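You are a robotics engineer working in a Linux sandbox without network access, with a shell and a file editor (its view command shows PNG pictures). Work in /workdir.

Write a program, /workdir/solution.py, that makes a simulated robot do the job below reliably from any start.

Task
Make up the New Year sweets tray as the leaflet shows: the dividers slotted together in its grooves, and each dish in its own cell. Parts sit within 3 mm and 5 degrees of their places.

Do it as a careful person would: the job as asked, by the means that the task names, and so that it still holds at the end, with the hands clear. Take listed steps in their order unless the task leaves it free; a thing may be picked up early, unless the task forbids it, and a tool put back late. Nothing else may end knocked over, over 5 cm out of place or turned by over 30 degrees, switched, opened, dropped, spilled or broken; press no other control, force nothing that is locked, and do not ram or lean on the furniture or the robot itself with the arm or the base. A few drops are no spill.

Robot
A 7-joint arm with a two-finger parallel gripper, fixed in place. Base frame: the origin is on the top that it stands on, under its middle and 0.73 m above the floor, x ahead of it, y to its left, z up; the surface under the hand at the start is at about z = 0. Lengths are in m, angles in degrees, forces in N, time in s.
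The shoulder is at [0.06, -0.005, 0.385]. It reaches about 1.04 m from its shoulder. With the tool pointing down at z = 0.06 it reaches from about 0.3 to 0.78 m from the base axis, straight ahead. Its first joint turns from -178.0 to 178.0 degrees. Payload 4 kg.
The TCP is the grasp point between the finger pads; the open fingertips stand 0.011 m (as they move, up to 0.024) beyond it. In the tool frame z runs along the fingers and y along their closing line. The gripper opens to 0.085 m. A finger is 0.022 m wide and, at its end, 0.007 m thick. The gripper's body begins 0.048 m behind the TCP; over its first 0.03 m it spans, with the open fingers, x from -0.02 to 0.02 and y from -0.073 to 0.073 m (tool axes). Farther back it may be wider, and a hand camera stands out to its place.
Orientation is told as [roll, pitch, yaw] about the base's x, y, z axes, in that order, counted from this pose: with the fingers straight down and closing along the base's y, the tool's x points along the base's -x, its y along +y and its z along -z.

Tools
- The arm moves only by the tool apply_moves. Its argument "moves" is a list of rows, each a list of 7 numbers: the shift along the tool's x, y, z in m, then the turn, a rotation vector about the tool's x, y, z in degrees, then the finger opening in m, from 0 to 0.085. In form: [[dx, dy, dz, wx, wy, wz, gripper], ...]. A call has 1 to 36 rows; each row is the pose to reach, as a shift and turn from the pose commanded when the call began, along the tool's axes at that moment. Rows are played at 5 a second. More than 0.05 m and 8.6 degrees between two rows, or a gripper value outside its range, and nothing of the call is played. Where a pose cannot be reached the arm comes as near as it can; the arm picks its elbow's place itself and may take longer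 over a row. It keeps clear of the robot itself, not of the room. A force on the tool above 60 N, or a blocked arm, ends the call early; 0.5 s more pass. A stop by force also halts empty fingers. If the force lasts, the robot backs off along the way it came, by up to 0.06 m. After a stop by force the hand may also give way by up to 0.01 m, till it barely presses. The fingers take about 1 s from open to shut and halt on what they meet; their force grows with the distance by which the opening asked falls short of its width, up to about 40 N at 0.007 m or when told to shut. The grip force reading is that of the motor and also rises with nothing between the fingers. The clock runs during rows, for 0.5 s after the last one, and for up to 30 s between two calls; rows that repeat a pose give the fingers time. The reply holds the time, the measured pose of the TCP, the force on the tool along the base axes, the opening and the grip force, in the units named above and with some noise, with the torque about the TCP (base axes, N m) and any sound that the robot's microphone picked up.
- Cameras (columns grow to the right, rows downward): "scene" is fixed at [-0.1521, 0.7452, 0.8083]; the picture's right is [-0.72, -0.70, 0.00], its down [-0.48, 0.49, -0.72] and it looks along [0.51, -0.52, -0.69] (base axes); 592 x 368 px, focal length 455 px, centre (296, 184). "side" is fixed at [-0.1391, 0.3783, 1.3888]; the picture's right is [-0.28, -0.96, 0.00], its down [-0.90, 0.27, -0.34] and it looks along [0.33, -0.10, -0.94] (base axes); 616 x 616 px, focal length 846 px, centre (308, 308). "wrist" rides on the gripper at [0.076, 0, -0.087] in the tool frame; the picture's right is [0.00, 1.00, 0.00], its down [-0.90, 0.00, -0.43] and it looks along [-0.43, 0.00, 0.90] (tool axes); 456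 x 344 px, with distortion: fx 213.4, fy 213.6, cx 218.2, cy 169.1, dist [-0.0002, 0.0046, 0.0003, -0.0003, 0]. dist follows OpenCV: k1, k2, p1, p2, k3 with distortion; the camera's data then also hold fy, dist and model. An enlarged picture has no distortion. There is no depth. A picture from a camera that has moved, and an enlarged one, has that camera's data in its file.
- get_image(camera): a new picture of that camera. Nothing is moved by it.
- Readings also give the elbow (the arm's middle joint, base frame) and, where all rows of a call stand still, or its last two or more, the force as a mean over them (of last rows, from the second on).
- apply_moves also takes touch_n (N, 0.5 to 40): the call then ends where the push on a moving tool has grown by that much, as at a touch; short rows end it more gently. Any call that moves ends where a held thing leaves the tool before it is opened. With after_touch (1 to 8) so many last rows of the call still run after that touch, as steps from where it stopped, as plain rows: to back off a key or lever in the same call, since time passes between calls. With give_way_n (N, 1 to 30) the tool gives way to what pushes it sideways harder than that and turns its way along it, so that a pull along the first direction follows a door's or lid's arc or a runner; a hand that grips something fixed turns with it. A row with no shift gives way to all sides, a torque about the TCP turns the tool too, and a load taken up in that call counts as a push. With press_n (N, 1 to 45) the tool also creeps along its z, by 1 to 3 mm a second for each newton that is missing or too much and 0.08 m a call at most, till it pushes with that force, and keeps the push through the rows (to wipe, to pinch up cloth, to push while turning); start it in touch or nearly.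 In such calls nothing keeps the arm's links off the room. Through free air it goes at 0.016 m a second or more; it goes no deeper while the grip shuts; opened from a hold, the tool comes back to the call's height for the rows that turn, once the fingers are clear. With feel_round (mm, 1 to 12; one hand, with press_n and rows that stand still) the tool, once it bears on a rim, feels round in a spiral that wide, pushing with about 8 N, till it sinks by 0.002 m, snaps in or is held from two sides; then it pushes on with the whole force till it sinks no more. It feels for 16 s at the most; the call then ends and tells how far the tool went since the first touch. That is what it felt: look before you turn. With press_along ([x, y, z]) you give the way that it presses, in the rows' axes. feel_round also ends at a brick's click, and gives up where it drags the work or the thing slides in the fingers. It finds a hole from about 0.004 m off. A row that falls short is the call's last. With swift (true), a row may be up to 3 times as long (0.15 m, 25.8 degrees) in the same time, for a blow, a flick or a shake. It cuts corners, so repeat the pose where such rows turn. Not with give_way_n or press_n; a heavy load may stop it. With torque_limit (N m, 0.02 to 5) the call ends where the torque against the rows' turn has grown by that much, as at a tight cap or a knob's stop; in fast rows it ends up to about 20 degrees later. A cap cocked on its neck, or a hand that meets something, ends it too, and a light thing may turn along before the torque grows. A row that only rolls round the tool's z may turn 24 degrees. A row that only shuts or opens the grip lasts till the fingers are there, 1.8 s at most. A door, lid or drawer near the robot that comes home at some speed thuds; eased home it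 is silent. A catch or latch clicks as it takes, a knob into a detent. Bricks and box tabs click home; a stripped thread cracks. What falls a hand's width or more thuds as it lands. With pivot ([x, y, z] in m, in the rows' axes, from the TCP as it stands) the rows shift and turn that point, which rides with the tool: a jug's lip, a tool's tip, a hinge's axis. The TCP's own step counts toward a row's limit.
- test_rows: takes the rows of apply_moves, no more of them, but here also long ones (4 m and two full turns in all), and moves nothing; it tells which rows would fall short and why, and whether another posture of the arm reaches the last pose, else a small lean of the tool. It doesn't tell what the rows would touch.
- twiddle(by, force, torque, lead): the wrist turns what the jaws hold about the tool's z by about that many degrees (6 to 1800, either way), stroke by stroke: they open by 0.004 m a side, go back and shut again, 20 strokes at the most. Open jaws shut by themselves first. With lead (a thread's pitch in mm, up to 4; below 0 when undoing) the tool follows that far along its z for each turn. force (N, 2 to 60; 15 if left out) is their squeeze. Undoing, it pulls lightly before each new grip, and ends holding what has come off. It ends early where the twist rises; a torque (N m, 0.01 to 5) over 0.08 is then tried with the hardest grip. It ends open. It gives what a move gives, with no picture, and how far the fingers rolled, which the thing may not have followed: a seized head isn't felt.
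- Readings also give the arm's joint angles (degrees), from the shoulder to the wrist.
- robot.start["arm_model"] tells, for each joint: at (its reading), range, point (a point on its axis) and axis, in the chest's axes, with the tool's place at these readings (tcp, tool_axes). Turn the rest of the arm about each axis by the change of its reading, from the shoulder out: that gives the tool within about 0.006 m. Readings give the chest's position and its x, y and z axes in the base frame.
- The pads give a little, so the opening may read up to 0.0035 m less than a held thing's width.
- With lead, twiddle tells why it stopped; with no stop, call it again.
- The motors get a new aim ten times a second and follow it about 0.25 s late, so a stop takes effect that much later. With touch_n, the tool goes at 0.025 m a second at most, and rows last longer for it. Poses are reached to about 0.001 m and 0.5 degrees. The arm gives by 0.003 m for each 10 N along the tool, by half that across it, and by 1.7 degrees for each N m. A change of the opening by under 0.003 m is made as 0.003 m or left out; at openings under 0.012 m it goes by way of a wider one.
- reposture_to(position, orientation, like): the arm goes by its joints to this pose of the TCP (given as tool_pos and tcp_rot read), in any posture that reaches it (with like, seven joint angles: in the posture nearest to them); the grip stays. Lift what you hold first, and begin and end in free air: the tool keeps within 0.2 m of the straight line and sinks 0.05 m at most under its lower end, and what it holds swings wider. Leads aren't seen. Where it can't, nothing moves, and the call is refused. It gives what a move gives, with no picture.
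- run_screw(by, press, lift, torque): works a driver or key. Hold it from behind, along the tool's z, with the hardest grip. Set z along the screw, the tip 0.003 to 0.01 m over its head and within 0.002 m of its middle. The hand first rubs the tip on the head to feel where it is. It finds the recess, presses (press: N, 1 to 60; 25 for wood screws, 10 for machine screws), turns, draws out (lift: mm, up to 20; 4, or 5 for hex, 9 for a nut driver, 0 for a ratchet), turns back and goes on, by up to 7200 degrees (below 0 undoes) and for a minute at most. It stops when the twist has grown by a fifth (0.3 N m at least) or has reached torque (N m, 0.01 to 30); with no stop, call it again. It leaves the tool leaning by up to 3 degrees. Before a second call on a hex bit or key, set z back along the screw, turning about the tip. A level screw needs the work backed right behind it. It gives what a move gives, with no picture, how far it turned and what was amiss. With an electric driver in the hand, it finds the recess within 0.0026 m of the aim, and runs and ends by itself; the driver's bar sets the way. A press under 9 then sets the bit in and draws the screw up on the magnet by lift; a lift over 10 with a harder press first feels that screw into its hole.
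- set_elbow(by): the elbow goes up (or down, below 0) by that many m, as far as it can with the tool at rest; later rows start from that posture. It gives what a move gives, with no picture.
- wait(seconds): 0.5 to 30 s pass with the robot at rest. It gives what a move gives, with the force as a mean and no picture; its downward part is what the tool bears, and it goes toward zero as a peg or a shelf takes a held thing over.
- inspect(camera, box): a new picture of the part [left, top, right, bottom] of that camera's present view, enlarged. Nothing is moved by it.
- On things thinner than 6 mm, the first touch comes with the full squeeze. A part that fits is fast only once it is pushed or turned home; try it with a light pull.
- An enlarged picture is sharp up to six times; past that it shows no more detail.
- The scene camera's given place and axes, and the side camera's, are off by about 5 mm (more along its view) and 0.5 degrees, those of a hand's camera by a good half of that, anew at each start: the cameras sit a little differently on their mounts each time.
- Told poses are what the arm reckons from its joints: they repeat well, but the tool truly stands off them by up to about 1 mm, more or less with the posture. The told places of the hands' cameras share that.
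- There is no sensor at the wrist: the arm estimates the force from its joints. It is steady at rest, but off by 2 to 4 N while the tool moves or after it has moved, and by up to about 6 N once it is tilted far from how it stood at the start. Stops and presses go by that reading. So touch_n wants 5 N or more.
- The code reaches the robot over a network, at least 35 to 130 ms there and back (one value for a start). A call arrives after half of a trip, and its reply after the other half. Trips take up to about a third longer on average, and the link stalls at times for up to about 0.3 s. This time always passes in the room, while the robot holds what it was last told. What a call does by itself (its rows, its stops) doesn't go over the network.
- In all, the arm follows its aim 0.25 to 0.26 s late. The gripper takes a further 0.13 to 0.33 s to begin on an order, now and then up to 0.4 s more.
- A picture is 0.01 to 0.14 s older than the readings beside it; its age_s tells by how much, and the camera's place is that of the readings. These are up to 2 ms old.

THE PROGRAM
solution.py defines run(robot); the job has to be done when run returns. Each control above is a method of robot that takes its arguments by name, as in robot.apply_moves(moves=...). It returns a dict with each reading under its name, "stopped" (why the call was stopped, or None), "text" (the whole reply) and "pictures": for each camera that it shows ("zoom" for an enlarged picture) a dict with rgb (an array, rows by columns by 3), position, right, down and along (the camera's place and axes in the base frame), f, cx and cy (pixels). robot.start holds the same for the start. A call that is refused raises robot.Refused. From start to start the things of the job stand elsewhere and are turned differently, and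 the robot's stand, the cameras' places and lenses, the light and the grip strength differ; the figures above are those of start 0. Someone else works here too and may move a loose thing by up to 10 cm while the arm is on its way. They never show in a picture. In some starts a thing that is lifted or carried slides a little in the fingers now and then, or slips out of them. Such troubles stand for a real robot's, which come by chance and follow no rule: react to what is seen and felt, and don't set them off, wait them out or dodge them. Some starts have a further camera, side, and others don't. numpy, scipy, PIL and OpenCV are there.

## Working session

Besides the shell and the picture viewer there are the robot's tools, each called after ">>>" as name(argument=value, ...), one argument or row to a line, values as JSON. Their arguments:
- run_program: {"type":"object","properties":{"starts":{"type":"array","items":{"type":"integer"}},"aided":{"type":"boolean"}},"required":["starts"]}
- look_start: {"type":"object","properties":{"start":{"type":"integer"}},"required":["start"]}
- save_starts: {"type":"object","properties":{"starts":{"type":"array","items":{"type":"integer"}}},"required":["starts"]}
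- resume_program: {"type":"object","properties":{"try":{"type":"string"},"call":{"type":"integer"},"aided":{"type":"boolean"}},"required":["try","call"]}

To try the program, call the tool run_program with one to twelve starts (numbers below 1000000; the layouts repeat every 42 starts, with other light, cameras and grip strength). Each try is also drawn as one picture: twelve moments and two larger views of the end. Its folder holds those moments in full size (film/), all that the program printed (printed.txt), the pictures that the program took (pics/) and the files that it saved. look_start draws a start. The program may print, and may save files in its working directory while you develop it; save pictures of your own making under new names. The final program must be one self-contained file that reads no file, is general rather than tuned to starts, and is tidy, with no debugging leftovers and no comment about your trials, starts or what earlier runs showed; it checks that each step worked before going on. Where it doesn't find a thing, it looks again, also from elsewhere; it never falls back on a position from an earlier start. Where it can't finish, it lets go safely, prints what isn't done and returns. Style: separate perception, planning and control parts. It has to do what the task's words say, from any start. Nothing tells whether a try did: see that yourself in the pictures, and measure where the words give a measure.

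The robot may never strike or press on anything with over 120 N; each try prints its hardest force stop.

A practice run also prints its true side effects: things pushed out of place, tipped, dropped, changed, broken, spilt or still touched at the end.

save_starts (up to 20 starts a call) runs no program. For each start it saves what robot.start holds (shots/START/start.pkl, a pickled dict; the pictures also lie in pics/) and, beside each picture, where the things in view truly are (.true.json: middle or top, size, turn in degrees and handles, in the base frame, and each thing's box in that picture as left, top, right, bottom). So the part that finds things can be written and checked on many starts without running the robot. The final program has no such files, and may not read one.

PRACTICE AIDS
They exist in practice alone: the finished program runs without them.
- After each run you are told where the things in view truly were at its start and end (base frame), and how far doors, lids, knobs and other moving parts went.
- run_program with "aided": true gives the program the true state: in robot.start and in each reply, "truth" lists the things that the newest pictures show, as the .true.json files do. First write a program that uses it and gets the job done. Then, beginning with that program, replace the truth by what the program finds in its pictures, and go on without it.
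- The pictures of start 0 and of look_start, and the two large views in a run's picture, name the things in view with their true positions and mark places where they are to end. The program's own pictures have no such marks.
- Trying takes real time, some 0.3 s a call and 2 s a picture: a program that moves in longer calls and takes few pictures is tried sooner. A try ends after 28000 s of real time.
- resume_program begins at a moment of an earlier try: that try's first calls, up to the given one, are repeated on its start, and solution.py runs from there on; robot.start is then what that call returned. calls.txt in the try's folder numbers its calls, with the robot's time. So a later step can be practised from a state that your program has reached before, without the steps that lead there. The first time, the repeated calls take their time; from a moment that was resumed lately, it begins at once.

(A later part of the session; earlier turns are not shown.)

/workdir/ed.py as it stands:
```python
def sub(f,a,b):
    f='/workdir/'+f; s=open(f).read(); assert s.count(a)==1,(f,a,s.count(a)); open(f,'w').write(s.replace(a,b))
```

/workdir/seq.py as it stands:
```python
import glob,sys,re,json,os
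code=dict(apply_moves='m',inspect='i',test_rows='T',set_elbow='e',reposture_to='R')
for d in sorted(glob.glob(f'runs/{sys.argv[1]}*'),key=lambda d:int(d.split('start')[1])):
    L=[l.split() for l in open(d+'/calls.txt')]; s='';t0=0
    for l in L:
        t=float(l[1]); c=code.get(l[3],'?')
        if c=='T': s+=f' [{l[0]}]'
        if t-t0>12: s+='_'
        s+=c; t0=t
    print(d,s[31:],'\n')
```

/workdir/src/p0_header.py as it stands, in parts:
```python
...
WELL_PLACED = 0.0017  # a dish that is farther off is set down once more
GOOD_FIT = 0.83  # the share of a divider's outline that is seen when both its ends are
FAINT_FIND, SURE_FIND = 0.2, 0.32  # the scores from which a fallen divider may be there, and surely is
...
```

```bash
cd /workdir && python3 - <<'EOF'
from ed import sub
sub('src/p0_header.py',"# the share of a divider's outline that is seen when both its ends are","# a fit that finds more than this share of a divider's outline has found its ends")
EOF
./build.sh final && awk 'length>120{print FNR": "length}' solution.py; cp solution.py /tmp/final_038.py; rm -rf /tmp/src_038; cp -r src /tmp/src_038; md5sum solution.py
```

```text
2193 solution.py
ad4574e1377a997c1cf4480e0a4fe59d  solution.py
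```

>>> run_program(
  starts=[241],
)

```text
start 241: the program ran to its end; ended at 631 s after 347 calls; force stops 0; side effects: none; picture: runs/038_start241/film.png
truly, at the start (base frame, m): long divider middle [0.44, 0.145, 0.031], turned -90.0 degrees; short divider middle [0.37, -0.075, 0.031], turned 0.0 degrees; short divider middle [0.37, -0.135, 0.031], turned 0.0 degrees; yellow sweets dish middle [0.426, 0.463, 0.034], turned 56.0 degrees; green sweets dish middle [0.305, -0.215, 0.034], turned 78.0 degrees; white sweets dish middle [0.34, 0.34, 0.034], turned -90.0 degrees; blue sweets dish middle [0.306, 0.51, 0.034], turned -34.0 degrees; pink sweets dish middle [0.43, 0.34, 0.034], turned -90.0 degrees; purple sweets dish middle [0.34, 0.43, 0.034], turned -90.0 degrees; lacquer sweets tray middle [0.313, 0.145, 0.033], turned -90.0 degrees; sweets board middle [0.325, 0.145, 0.013], turned -90.0 degrees
truly, at the end (base frame, m): long divider middle [0.313, 0.145, 0.039], turned -90.0 degrees; short divider middle [0.314, 0.182, 0.039], turned 0.0 degrees; short divider middle [0.313, 0.107, 0.039], turned 0.0 degrees; yellow sweets dish middle [0.352, 0.22, 0.046], turned 56.0 degrees; green sweets dish middle [0.351, 0.145, 0.046], turned -101.0 degrees; white sweets dish middle [0.351, 0.07, 0.046], turned -85.0 degrees; blue sweets dish middle [0.276, 0.22, 0.046], turned -49.0 degrees; pink sweets dish middle [0.276, 0.145, 0.046], turned -90.0 degrees; purple sweets dish middle [0.275, 0.07, 0.046], turned -92.0 degrees; lacquer sweets tray middle [0.313, 0.145, 0.033], turned -90.0 degrees; sweets board middle [0.325, 0.145, 0.013], turned -90.0 degrees; sweets tray leaflet middle [0.59, 0.145, 0.133], turned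 -90.0 degrees
The dividers and the dishes are in their places.
```

>>> run_program(
  starts=[301,305,310,315,318,321,326,329,335,338,349,367],
)

```text
start 301: the program ran to its end; ended at 546 s after 299 calls; force stops 0; side effects: none; picture: runs/039_start301/film.png
truly, at the start (base frame, m): long divider middle [0.44, 0.195, 0.031], turned -90.0 degrees; short divider middle [0.37, -0.025, 0.031], turned 0.0 degrees; short divider middle [0.37, -0.085, 0.031], turned 0.0 degrees; yellow sweets dish middle [0.422, 0.464, 0.034], turned -104.0 degrees; green sweets dish middle [0.437, -0.161, 0.034], turned -76.0 degrees; white sweets dish middle [0.326, 0.406, 0.034], turned 96.0 degrees; blue sweets dish middle [0.418, 0.617, 0.034], turned 2.0 degrees; pink sweets dish middle [0.43, 0.39, 0.034], turned -90.0 degrees; purple sweets dish middle [0.326, 0.594, 0.034], turned -115.0 degrees; sweets tray leaflet middle [0.59, 0.195, 0.133], turned -90.0 degrees; lacquer sweets tray middle [0.313, 0.195, 0.033], turned -90.0 degrees; sweets board middle [0.325, 0.195, 0.013], turned -90.0 degrees
truly, at the end (base frame, m): long divider middle [0.313, 0.195, 0.039], turned -90.0 degrees; short divider middle [0.313, 0.232, 0.039], turned 0.0 degrees; short divider middle [0.313, 0.158, 0.039], turned 0.0 degrees; yellow sweets dish middle [0.35, 0.27, 0.046], turned -105.0 degrees; green sweets dish middle [0.35, 0.195, 0.046], turned -16.0 degrees; white sweets dish middle [0.351, 0.12, 0.046], turned 96.0 degrees; blue sweets dish middle [0.276, 0.27, 0.046], turned -12.0 degrees; pink sweets dish middle [0.276, 0.195, 0.046], turned -90.0 degrees; purple sweets dish middle [0.276, 0.12, 0.046], turned -131.0 degrees; lacquer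 sweets tray middle [0.313, 0.195, 0.033], turned -90.0 degrees; sweets board middle [0.325, 0.195, 0.013], turned -90.0 degrees; sweets tray leaflet middle [0.59, 0.195, 0.133], turned -90.0 degrees
The dividers and the dishes are in their places.

start 305: the program ran to its end; ended at 560 s after 318 calls; force stops 0; side effects: none; picture: runs/039_start305/film.png
truly, at the start (base frame, m): long divider middle [0.44, 0.195, 0.031], turned -90.0 degrees; short divider middle [0.37, -0.025, 0.031], turned 0.0 degrees; short divider middle [0.37, -0.085, 0.031], turned 0.0 degrees; yellow sweets dish middle [0.448, 0.469, 0.034], turned -90.0 degrees; green sweets dish middle [0.382, -0.211, 0.034], turned 71.0 degrees; white sweets dish middle [0.319, 0.409, 0.034], turned 1.0 degrees; blue sweets dish middle [0.413, 0.645, 0.028], turned -85.0 degrees; pink sweets dish middle [0.42, 0.374, 0.034], turned -77.0 degrees; purple sweets dish middle [0.315, 0.555, 0.034], turned 84.0 degrees; sweets tray leaflet middle [0.59, 0.195, 0.133], turned -90.0 degrees; lacquer sweets tray middle [0.313, 0.195, 0.033], turned -90.0 degrees; sweets board middle [0.325, 0.195, 0.013], turned -90.0 degrees
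truly, at the end (base frame, m): long divider middle [0.313, 0.195, 0.039], turned -90.0 degrees; short divider middle [0.313, 0.232, 0.039], turned 0.0 degrees; short divider middle [0.314, 0.157, 0.039], turned 0.0 degrees; yellow sweets dish middle [0.351, 0.27, 0.046], turned -91.0 degrees; green sweets dish middle [0.35, 0.194, 0.046], turned 71.0 degrees; white sweets dish middle [0.35, 0.12, 0.046], turned 1.0 degrees; blue sweets dish middle [0.276, 0.271, 0.046], turned -55.0 degrees; pink sweets dish middle [0.276, 0.195, 0.046], turned -78.0 degrees; purple sweets dish middle [0.276, 0.12, 0.046], turned -21.0 degrees; lacquer sweets tray middle [0.313, 0.195, 0.033], turned -90.0 degrees; sweets board middle [0.325, 0.195, 0.013], turned -90.0 degrees; sweets tray leaflet middle [0.59, 0.195, 0.133], turned -90.0 degrees
truly, parts that move: herb spinner crank turns from 0 (shut) to 360 (open) degrees: -0 at the start, -0 to -0 on the way, -0 at the end
The dividers and the dishes are in their places.

start 310: the program ran to its end; ended at 597 s after 323 calls; force stops 0; side effects: none; picture: runs/039_start310/film.png
truly, at the start (base frame, m): long divider middle [0.44, 0.145, 0.031], turned -90.0 degrees; short divider middle [0.37, -0.075, 0.031], turned 0.0 degrees; short divider middle [0.37, -0.135, 0.031], turned 0.0 degrees; yellow sweets dish middle [0.43, 0.43, 0.034], turned -90.0 degrees; green sweets dish middle [0.324, -0.267, 0.034], turned 41.0 degrees; white sweets dish middle [0.302, 0.338, 0.034], turned -43.0 degrees; blue sweets dish middle [0.439, 0.527, 0.034], turned 167.0 degrees; pink sweets dish middle [0.407, 0.325, 0.034], turned -5.0 degrees; purple sweets dish middle [0.342, 0.555, 0.034],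 turned -34.0 degrees; lacquer sweets tray middle [0.313, 0.145, 0.033], turned -90.0 degrees; lime middle [0.18, 0.83, 0.111], turned -80.0 degrees; sweets board middle [0.325, 0.145, 0.013], turned -90.0 degrees
truly, at the end (base frame, m): long divider middle [0.313, 0.145, 0.039], turned -90.0 degrees; short divider middle [0.314, 0.183, 0.039], turned 0.0 degrees; short divider middle [0.313, 0.107, 0.039], turned 0.0 degrees; yellow sweets dish middle [0.351, 0.22, 0.046], turned -89.0 degrees; green sweets dish middle [0.35, 0.145, 0.046], turned 41.0 degrees; white sweets dish middle [0.351, 0.07, 0.046], turned -42.0 degrees; blue sweets dish middle [0.276, 0.22, 0.046], turned 167.0 degrees; pink sweets dish middle [0.276, 0.145, 0.046], turned -5.0 degrees; purple sweets dish middle [0.276, 0.069, 0.046], turned -49.0 degrees; lacquer sweets tray middle [0.313, 0.145, 0.033], turned -90.0 degrees; sweets board middle [0.325, 0.145, 0.013], turned -90.0 degrees; sweets tray leaflet middle [0.59, 0.145, 0.133], turned -90.0 degrees
truly, parts that move: herb spinner crank turns from 0 (shut) to 360 (open) degrees: -0 at the start, -0 to -0 on the way, -0 at the end
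The dividers and the dishes are in their places.

start 315: the program ran to its end; ended at 594 s after 331 calls; force stops 0; side effects: none; picture: runs/039_start315/film.png
truly, at the start (base frame, m): long divider middle [0.44, 0.345, 0.031], turned -90.0 degrees; short divider middle [0.37, 0.125, 0.031], turned 0.0 degrees; short divider middle [0.37, 0.065, 0.031], turned 0.0 degrees; yellow sweets dish middle [0.447, 0.614, 0.034], turned 87.0 degrees; green sweets dish middle [0.442, -0.07, 0.034], turned 82.0 degrees; white sweets dish middle [0.34, 0.54, 0.034], turned -90.0 degrees; blue sweets dish middle [0.377, 0.752, 0.034], turned 89.0 degrees; pink sweets dish middle [0.43, 0.54, 0.034], turned -90.0 degrees; purple sweets dish middle [0.371, 0.637, 0.034], turned -5.0 degrees; sweets tray leaflet middle [0.594, 0.359, 0.133], turned -90.0 degrees; lacquer sweets tray middle [0.313, 0.345, 0.033], turned -90.0 degrees; sweets board middle [0.325, 0.345, 0.013], turned -90.0 degrees
truly, at the end (base frame, m): long divider middle [0.314, 0.345, 0.039], turned -90.0 degrees; short divider middle [0.313, 0.382, 0.039], turned 0.0 degrees; short divider middle [0.313, 0.308, 0.039], turned 0.0 degrees; yellow sweets dish middle [0.351, 0.42, 0.046], turned 102.0 degrees; green sweets dish middle [0.351, 0.345, 0.046], turned 127.0 degrees; white sweets dish middle [0.352, 0.27, 0.046], turned -106.0 degrees; blue sweets dish middle [0.277, 0.42, 0.046], turned 59.0 degrees; pink sweets dish middle [0.276, 0.345, 0.046], turned -90.0 degrees; purple sweets dish middle [0.277, 0.27, 0.046], turned -20.0 degrees; lacquer sweets tray middle [0.313, 0.345, 0.033], turned -90.0 degrees; sweets board middle [0.325, 0.345, 0.013], turned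 -90.0 degrees; sweets tray leaflet middle [0.594, 0.359, 0.133], turned -90.0 degrees
truly, parts that move: herb spinner crank turns from 0 (shut) to 360 (open) degrees: -0 at the start, -0 to -0 on the way, -0 at the end
The dividers and the dishes are in their places.

start 318: the program ran to its end; ended at 585 s after 331 calls; force stops 0; side effects: none; picture: runs/039_start318/film.png
truly, at the start (base frame, m): long divider middle [0.44, 0.345, 0.031], turned -90.0 degrees; short divider middle [0.37, 0.125, 0.031], turned 0.0 degrees; short divider middle [0.37, 0.065, 0.031], turned 0.0 degrees; yellow sweets dish middle [0.44, 0.798, 0.027], turned 100.0 degrees; green sweets dish middle [0.436, -0.051, 0.034], turned -33.0 degrees; white sweets dish middle [0.369, 0.551, 0.034], turned 154.0 degrees; blue sweets dish middle [0.442, 0.681, 0.034], turned 65.0 degrees; pink sweets dish middle [0.449, 0.524, 0.034], turned -176.0 degrees; purple sweets dish middle [0.355, 0.669, 0.034], turned 93.0 degrees; sweets tray leaflet middle [0.59, 0.345, 0.133], turned -90.0 degrees; lacquer sweets tray middle [0.313, 0.345, 0.033], turned -90.0 degrees; sweets board middle [0.325, 0.345, 0.013], turned -90.0 degrees
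truly, at the end (base frame, m): long divider middle [0.313, 0.345, 0.039], turned -90.0 degrees; short divider middle [0.313, 0.383, 0.039], turned 0.0 degrees; short divider middle [0.313, 0.307, 0.039], turned 0.0 degrees; yellow sweets dish middle [0.351, 0.42, 0.046], turned 130.0 degrees; green sweets dish middle [0.35, 0.345, 0.046], turned 11.0 degrees; white sweets dish middle [0.35, 0.27, 0.046], turned 153.0 degrees; blue sweets dish middle [0.276, 0.42, 0.046], turned 35.0 degrees; pink sweets dish middle [0.275, 0.345, 0.046], turned -176.0 degrees; purple sweets dish middle [0.275, 0.27, 0.046], turned 78.0 degrees; lacquer sweets tray middle [0.313, 0.345, 0.033], turned -90.0 degrees; sweets board middle [0.325, 0.345, 0.013], turned -90.0 degrees; sweets tray leaflet middle [0.59, 0.345, 0.133], turned -90.0 degrees
The dividers and the dishes are in their places.

start 321: the program ran to its end; ended at 587 s after 317 calls; force stops 0; side effects: none; picture: runs/039_start321/film.png
truly, at the start (base frame, m): long divider middle [0.44, 0.295, 0.031], turned -90.0 degrees; short divider middle [0.37, 0.075, 0.031], turned 0.0 degrees; short divider middle [0.37, 0.015, 0.031], turned 0.0 degrees; yellow sweets dish middle [0.43, 0.559, 0.034], turned 68.0 degrees; green sweets dish middle [0.342, -0.188, 0.027], turned 180.0 degrees; white sweets dish middle [0.34, 0.49, 0.034], turned -90.0 degrees; blue sweets dish middle [0.41, 0.67, 0.034], turned -90.0 degrees; pink sweets dish middle [0.437, 0.467, 0.034], turned 6.0 degrees; purple sweets dish middle [0.329, 0.664, 0.034], turned -134.0 degrees; sweets tray leaflet middle [0.59, 0.295, 0.133], turned -90.0 degrees
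truly, at the end (base frame, m): long divider middle [0.313, 0.295, 0.039], turned -90.0 degrees; short divider middle [0.313, 0.332, 0.039], turned 0.0 degrees; short divider middle [0.313, 0.257, 0.039], turned 0.0 degrees; yellow sweets dish middle [0.351, 0.37, 0.046], turned 68.0 degrees; green sweets dish middle [0.35, 0.295, 0.046], turned 176.0 degrees; white sweets dish middle [0.351, 0.221, 0.046], turned -105.0 degrees; blue sweets dish middle [0.275, 0.371, 0.046], turned -90.0 degrees; pink sweets dish middle [0.276, 0.295, 0.046], turned 6.0 degrees; purple sweets dish middle [0.276, 0.22, 0.046], turned -149.0 degrees; lacquer sweets tray middle [0.313, 0.295, 0.033], turned -90.0 degrees; sweets board middle [0.325, 0.295, 0.013], turned -90.0 degrees; sweets tray leaflet middle [0.59, 0.295, 0.133], turned -90.0 degrees
The dividers and the dishes are in their places.

start 326: the program ran to its end; ended at 522 s after 302 calls; force stops 0; side effects: none; picture: runs/039_start326/film.png
truly, at the start (base frame, m): long divider middle [0.44, 0.195, 0.031], turned -90.0 degrees; short divider middle [0.37, -0.025, 0.031], turned 0.0 degrees; short divider middle [0.37, -0.085, 0.031], turned 0.0 degrees; yellow sweets dish middle [0.43, 0.48, 0.034], turned -90.0 degrees; green sweets dish middle [0.433, -0.145, 0.034], turned -149.0 degrees; white sweets dish middle [0.331, 0.368, 0.034], turned 171.0 degrees; blue sweets dish middle [0.442, 0.621, 0.034], turned 170.0 degrees; pink sweets dish middle [0.434, 0.403, 0.034], turned -87.0 degrees; purple sweets dish middle [0.341, 0.501, 0.034], turned -52.0 degrees; sweets tray leaflet middle [0.592, 0.199, 0.133], turned -91.0 degrees; lacquer sweets tray middle [0.313, 0.195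, 0.033], turned -90.0 degrees; sweets board middle [0.325, 0.195, 0.013], turned -90.0 degrees
truly, at the end (base frame, m): long divider middle [0.313, 0.195, 0.039], turned -90.0 degrees; short divider middle [0.313, 0.232, 0.039], turned 0.0 degrees; short divider middle [0.313, 0.157, 0.039], turned 0.0 degrees; yellow sweets dish middle [0.351, 0.27, 0.046], turned -90.0 degrees; green sweets dish middle [0.351, 0.194, 0.046], turned -90.0 degrees; white sweets dish middle [0.35, 0.119, 0.046], turned 171.0 degrees; blue sweets dish middle [0.275, 0.27, 0.046], turned 65.0 degrees; pink sweets dish middle [0.277, 0.195, 0.046], turned -87.0 degrees; purple sweets dish middle [0.276, 0.12, 0.046], turned -157.0 degrees; lacquer sweets tray middle [0.313, 0.195, 0.033], turned -90.0 degrees; sweets board middle [0.325, 0.195, 0.013], turned -90.0 degrees; sweets tray leaflet middle [0.592, 0.199, 0.133], turned -91.0 degrees
truly, parts that move: herb spinner crank turns from 0 (shut) to 360 (open) degrees: -0 at the start, -0 to -0 on the way, -0 at the end
The dividers and the dishes are in their places.

start 329: the program ran to its end; ended at 665 s after 365 calls; force stops 0; side effects: none; picture: runs/039_start329/film.png
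truly, at the start (base frame, m): long divider middle [0.44, 0.345, 0.031], turned -90.0 degrees; short divider middle [0.37, 0.125, 0.031], turned 0.0 degrees; short divider middle [0.37, 0.065, 0.031], turned 0.0 degrees; yellow sweets dish middle [0.411, 0.672, 0.034], turned -148.0 degrees; green sweets dish middle [0.349, -0.104, 0.028], turned -11.0 degrees; white sweets dish middle [0.303, 0.511, 0.034], turned 94.0 degrees; blue sweets dish middle [0.365, 0.758, 0.034], turned -102.0 degrees; pink sweets dish middle [0.43, 0.54, 0.034], turned -90.0 degrees; purple sweets dish middle [0.321, 0.668, 0.034], turned -127.0 degrees; sweets tray leaflet middle [0.59, 0.345, 0.133], turned -90.0 degrees
truly, at the end (base frame, m): long divider middle [0.313, 0.345, 0.039], turned -90.0 degrees; short divider middle [0.314, 0.382, 0.039], turned 0.0 degrees; short divider middle [0.314, 0.307, 0.039], turned 0.0 degrees; yellow sweets dish middle [0.351, 0.42, 0.046], turned -161.0 degrees; green sweets dish middle [0.351, 0.345, 0.046], turned 123.0 degrees; white sweets dish middle [0.351, 0.27, 0.046], turned 79.0 degrees; blue sweets dish middle [0.277, 0.421, 0.046], turned -132.0 degrees; pink sweets dish middle [0.276, 0.345, 0.046], turned -91.0 degrees; purple sweets dish middle [0.275, 0.27, 0.046], turned -142.0 degrees; lacquer sweets tray middle [0.313, 0.345, 0.033], turned -90.0 degrees; sweets board middle [0.325, 0.345, 0.013], turned -90.0 degrees; sweets tray leaflet middle [0.59, 0.345, 0.133], turned -90.0 degrees
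The dividers and the dishes are in their places.

start 335: the program ran to its end; ended at 624 s after 340 calls; force stops 0; side effects: none; picture: runs/039_start335/film.png
truly, at the start (base frame, m): long divider middle [0.44, 0.295, 0.031], turned -90.0 degrees; short divider middle [0.37, 0.075, 0.031], turned 0.0 degrees; short divider middle [0.37, 0.015, 0.031], turned 0.0 degrees; yellow sweets dish middle [0.43, 0.58, 0.034], turned -90.0 degrees; green sweets dish middle [0.448, -0.115, 0.034], turned -54.0 degrees; white sweets dish middle [0.34, 0.49, 0.034], turned -90.0 degrees; blue sweets dish middle [0.401, 0.703, 0.034], turned 175.0 degrees; pink sweets dish middle [0.441, 0.483, 0.034], turned -125.0 degrees; purple sweets dish middle [0.311, 0.613, 0.034], turned -87.0 degrees; sweets tray leaflet middle [0.59, 0.295, 0.133], turned -90.0 degrees; lacquer sweets tray middle [0.313, 0.295, 0.033], turned -90.0 degrees; sweets board middle [0.325, 0.295, 0.013], turned -90.0 degrees
truly, at the end (base frame, m): long divider middle [0.313, 0.295, 0.039], turned -90.0 degrees; short divider middle [0.313, 0.332, 0.039], turned 0.0 degrees; short divider middle [0.313, 0.257, 0.039], turned 0.0 degrees; yellow sweets dish middle [0.351, 0.37, 0.046], turned -90.0 degrees; green sweets dish middle [0.351, 0.295, 0.046], turned -10.0 degrees; white sweets dish middle [0.351, 0.221, 0.046], turned -106.0 degrees; blue sweets dish middle [0.276, 0.371, 0.046], turned 160.0 degrees; pink sweets dish middle [0.276, 0.294, 0.046], turned -125.0 degrees; purple sweets dish middle [0.275, 0.221, 0.046], turned -102.0 degrees; lacquer sweets tray middle [0.313, 0.295, 0.033], turned -90.0 degrees; sweets board middle [0.325, 0.295,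 0.013], turned -90.0 degrees; sweets tray leaflet middle [0.59, 0.295, 0.133], turned -90.0 degrees
The dividers and the dishes are in their places.

start 338: the program ran to its end; ended at 783 s after 424 calls; force stops 0; side effects: none; picture: runs/039_start338/film.png
truly, at the start (base frame, m): long divider middle [0.44, 0.295, 0.031], turned -90.0 degrees; short divider middle [0.37, 0.075, 0.031], turned 0.0 degrees; short divider middle [0.37, 0.015, 0.031], turned 0.0 degrees; yellow sweets dish middle [0.412, 0.78, 0.027], turned -1.0 degrees; green sweets dish middle [0.421, -0.075, 0.034], turned -156.0 degrees; white sweets dish middle [0.34, 0.49, 0.034], turned -90.0 degrees; blue sweets dish middle [0.321, 0.581, 0.034], turned -68.0 degrees; pink sweets dish middle [0.42, 0.482, 0.034], turned -155.0 degrees; purple sweets dish middle [0.311, 0.67, 0.034], turned 57.0 degrees; lacquer sweets tray middle [0.313, 0.295, 0.033], turned -90.0 degrees; sweets board middle [0.325, 0.295, 0.013], turned -90.0 degrees; sweets tray leaflet middle [0.59, 0.295, 0.133], turned -90.0 degrees
truly, at the end (base frame, m): long divider middle [0.313, 0.295, 0.039], turned -90.0 degrees; short divider middle [0.314, 0.333, 0.039], turned 0.0 degrees; short divider middle [0.313, 0.258, 0.039], turned 0.0 degrees; yellow sweets dish middle [0.351, 0.371, 0.046], turned -146.0 degrees; green sweets dish middle [0.35, 0.295, 0.046], turned -111.0 degrees; white sweets dish middle [0.351, 0.219, 0.046], turned 171.0 degrees; blue sweets dish middle [0.276, 0.37, 0.046], turned -91.0 degrees; pink sweets dish middle [0.277, 0.295, 0.046], turned -155.0 degrees; purple sweets dish middle [0.276, 0.221, 0.046], turned 42.0 degrees; lacquer sweets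 tray middle [0.313, 0.295, 0.033], turned -90.0 degrees; sweets board middle [0.325, 0.295, 0.013], turned -90.0 degrees; sweets tray leaflet middle [0.59, 0.295, 0.133], turned -90.0 degrees
truly, parts that move: herb spinner crank turns from 0 (shut) to 360 (open) degrees: -0 at the start, -0 to -0 on the way, -0 at the end
The dividers and the dishes are in their places.

start 349: the program ran to its end; ended at 571 s after 328 calls; force stops 0; side effects: none; picture: runs/039_start349/film.png
truly, at the start (base frame, m): long divider middle [0.44, 0.245, 0.031], turned -90.0 degrees; short divider middle [0.37, 0.025, 0.031], turned 0.0 degrees; short divider middle [0.37, -0.035, 0.031], turned 0.0 degrees; yellow sweets dish middle [0.398, 0.571, 0.034], turned -26.0 degrees; green sweets dish middle [0.313, -0.132, 0.034], turned -10.0 degrees; white sweets dish middle [0.34, 0.44, 0.034], turned -90.0 degrees; blue sweets dish middle [0.399, 0.695, 0.028], turned 149.0 degrees; pink sweets dish middle [0.43, 0.44, 0.034], turned -90.0 degrees; purple sweets dish middle [0.316, 0.542, 0.034], turned 176.0 degrees; lacquer sweets tray middle [0.313, 0.245, 0.033], turned -90.0 degrees; sweets board middle [0.325, 0.245, 0.013], turned -90.0 degrees
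truly, at the end (base frame, m): long divider middle [0.313, 0.245, 0.039], turned -90.0 degrees; short divider middle [0.314, 0.283, 0.039], turned 0.0 degrees; short divider middle [0.313, 0.208, 0.039], turned 0.0 degrees; yellow sweets dish middle [0.351, 0.32, 0.046], turned -41.0 degrees; green sweets dish middle [0.35, 0.244, 0.046], turned 50.0 degrees; white sweets dish middle [0.35, 0.17, 0.046], turned -94.0 degrees; blue sweets dish middle [0.274, 0.32, 0.046], turned 178.0 degrees; pink sweets dish middle [0.276, 0.245, 0.046], turned -90.0 degrees; purple sweets dish middle [0.276, 0.17, 0.046], turned 162.0 degrees; lacquer sweets tray middle [0.313, 0.245, 0.033], turned -90.0 degrees; sweets board middle [0.325, 0.245, 0.013], turned -90.0 degrees; sweets tray leaflet middle [0.59, 0.245, 0.133], turned -90.0 degrees
truly, parts that move: herb spinner crank turns from 0 (shut) to 360 (open) degrees: -0 at the start, -0 to -0 on the way, -0 at the end
The dividers and the dishes are in their places.

start 367: the program ran to its end; ended at 537 s after 310 calls; force stops 0; side effects: none; picture: runs/039_start367/film.png
truly, at the start (base frame, m): long divider middle [0.44, 0.145, 0.031], turned -90.0 degrees; short divider middle [0.37, -0.075, 0.031], turned 0.0 degrees; short divider middle [0.37, -0.135, 0.031], turned 0.0 degrees; yellow sweets dish middle [0.426, 0.463, 0.034], turned 56.0 degrees; green sweets dish middle [0.305, -0.215, 0.034], turned 78.0 degrees; white sweets dish middle [0.34, 0.34, 0.034], turned -90.0 degrees; blue sweets dish middle [0.306, 0.51, 0.034], turned -34.0 degrees; pink sweets dish middle [0.43, 0.34, 0.034], turned -90.0 degrees; purple sweets dish middle [0.34, 0.43, 0.034], turned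 -90.0 degrees; lime middle [0.18, 0.83, 0.111], turned -80.0 degrees; kumquat middle [0.26, 0.83, 0.105], turned -93.0 degrees
truly, at the end (base frame, m): long divider middle [0.313, 0.145, 0.039], turned -90.0 degrees; short divider middle [0.313, 0.182, 0.039], turned 0.0 degrees; short divider middle [0.313, 0.108, 0.039], turned 0.0 degrees; yellow sweets dish middle [0.35, 0.22, 0.046], turned 55.0 degrees; green sweets dish middle [0.349, 0.145, 0.046], turned 78.0 degrees; white sweets dish middle [0.351, 0.07, 0.046], turned -84.0 degrees; blue sweets dish middle [0.276, 0.221, 0.046], turned -49.0 degrees; pink sweets dish middle [0.276, 0.144, 0.046], turned -95.0 degrees; purple sweets dish middle [0.276, 0.07, 0.046], turned -90.0 degrees; lacquer sweets tray middle [0.313, 0.145, 0.033], turned -90.0 degrees; sweets board middle [0.325, 0.145, 0.013], turned -90.0 degrees; sweets tray leaflet middle [0.59, 0.145, 0.133], turned -90.0 degrees
truly, parts that move: herb spinner crank turns from 0 (shut) to 360 (open) degrees: -0 at the start, -0 to -0 on the way, -0 at the end
The dividers and the dishes are in their places.
```

```bash
cd /workdir; cmp solution.py runs/039_start301/solution.py && cmp solution.py /tmp/final_038.py && echo same; (python3 seq.py 038; python3 seq.py 039) | grep . | sed -E 's/runs\/0.._start//; s/\[[0-9]+\]Te?mimmmm+immmmm+iimmii(e?miimmii)? /N /g; s/\[[0-9]+\]Te?mimmmm+immmmm+iimmiimiiiiiiiiiimmiiiiiiiiii/Nend/; s/^([0-9]+) [i_]*miimmii/\1 /; s/mimmmimimmmmmm+iimmii(e?miimmii)?/D/g' | cut -c1-330
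```

```text
same
241 DDD N [148]Tmimmmmmmiimmii [163]Tmimmmmimmmmmiiemmii N N N N N Nend 
301 DDD N N N N N Nend 
305 DDD N [152]Temimmmmimmmmmiimmiimiiemmii N N N N Nend 
310 DDD [133]Tmimmimimimi_miimmii N N N N N Nend 
315 DDD N N [174]Tmimmimimimi_miimmii N N N N Nend 
318 DDD [120]Tmimmmmimmmmemiimmii N N N N N N Nend 
321 DDD N [150]Tmimmmmmimmmmmiimmm_Rii N N N N Nend 
326 DDeD N N N [208]Tmimmmmimmmmmiimmiimiiemmii N Nend 
329 DDD [131]Tmimmimimimi_miimmiimemiimmiimimimimi_miimmii N N N N N N Nend 
335 DDD N N [173]Tmimmimimimi_mmmimimimi_miimmii N N N N Nend 
338 DDD N [146]Tmimmmmemiimmii [161]Temmimmmmimmmmmiimmii N N [234]Tmimmmmmmiimmiimimimimi_miimmii N [283]Tmmimmmmimmmmemiimmii N N N Nend 
349 DDeD N N N [200]Tmimmmmimmmmemiimmii N [247]Tmimmmmmiimmii N Nend 
367 DDD N N N N [229]Tmimmmmmiimmii N Nend 
```

View /workdir/runs/039_start338/film.png

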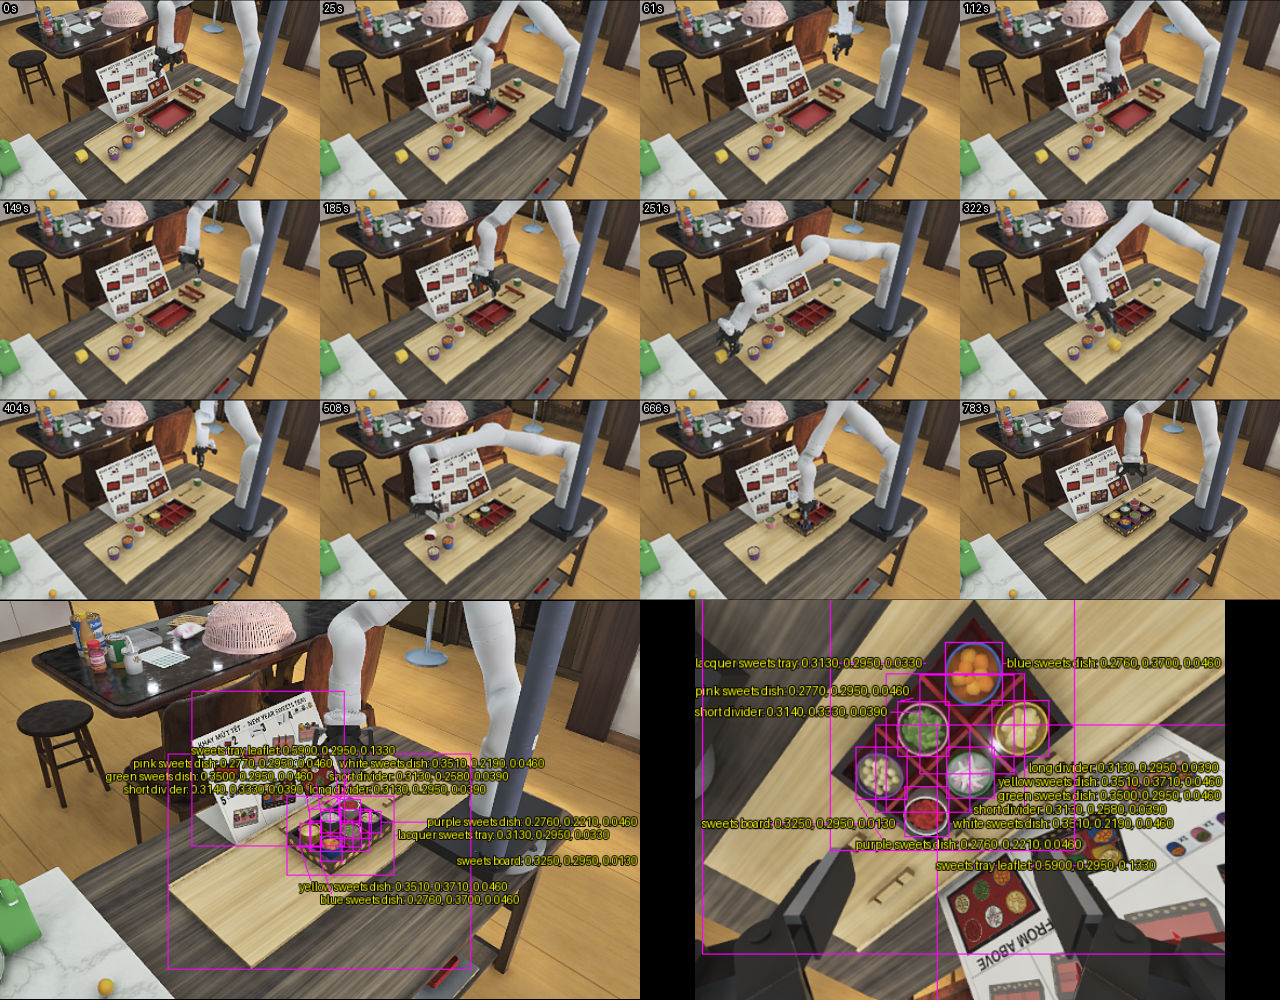

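```bash
cd /workdir && cmp solution.py runs/039_start301/solution.py && echo same && python3 -m py_compile solution.py && echo compiles && wc -l solution.py && grep -nE "open\(|pickle|truth|imwrite|np\.save|np\.load" solution.py | head
```

```text
same
compiles
2193 solution.py
```

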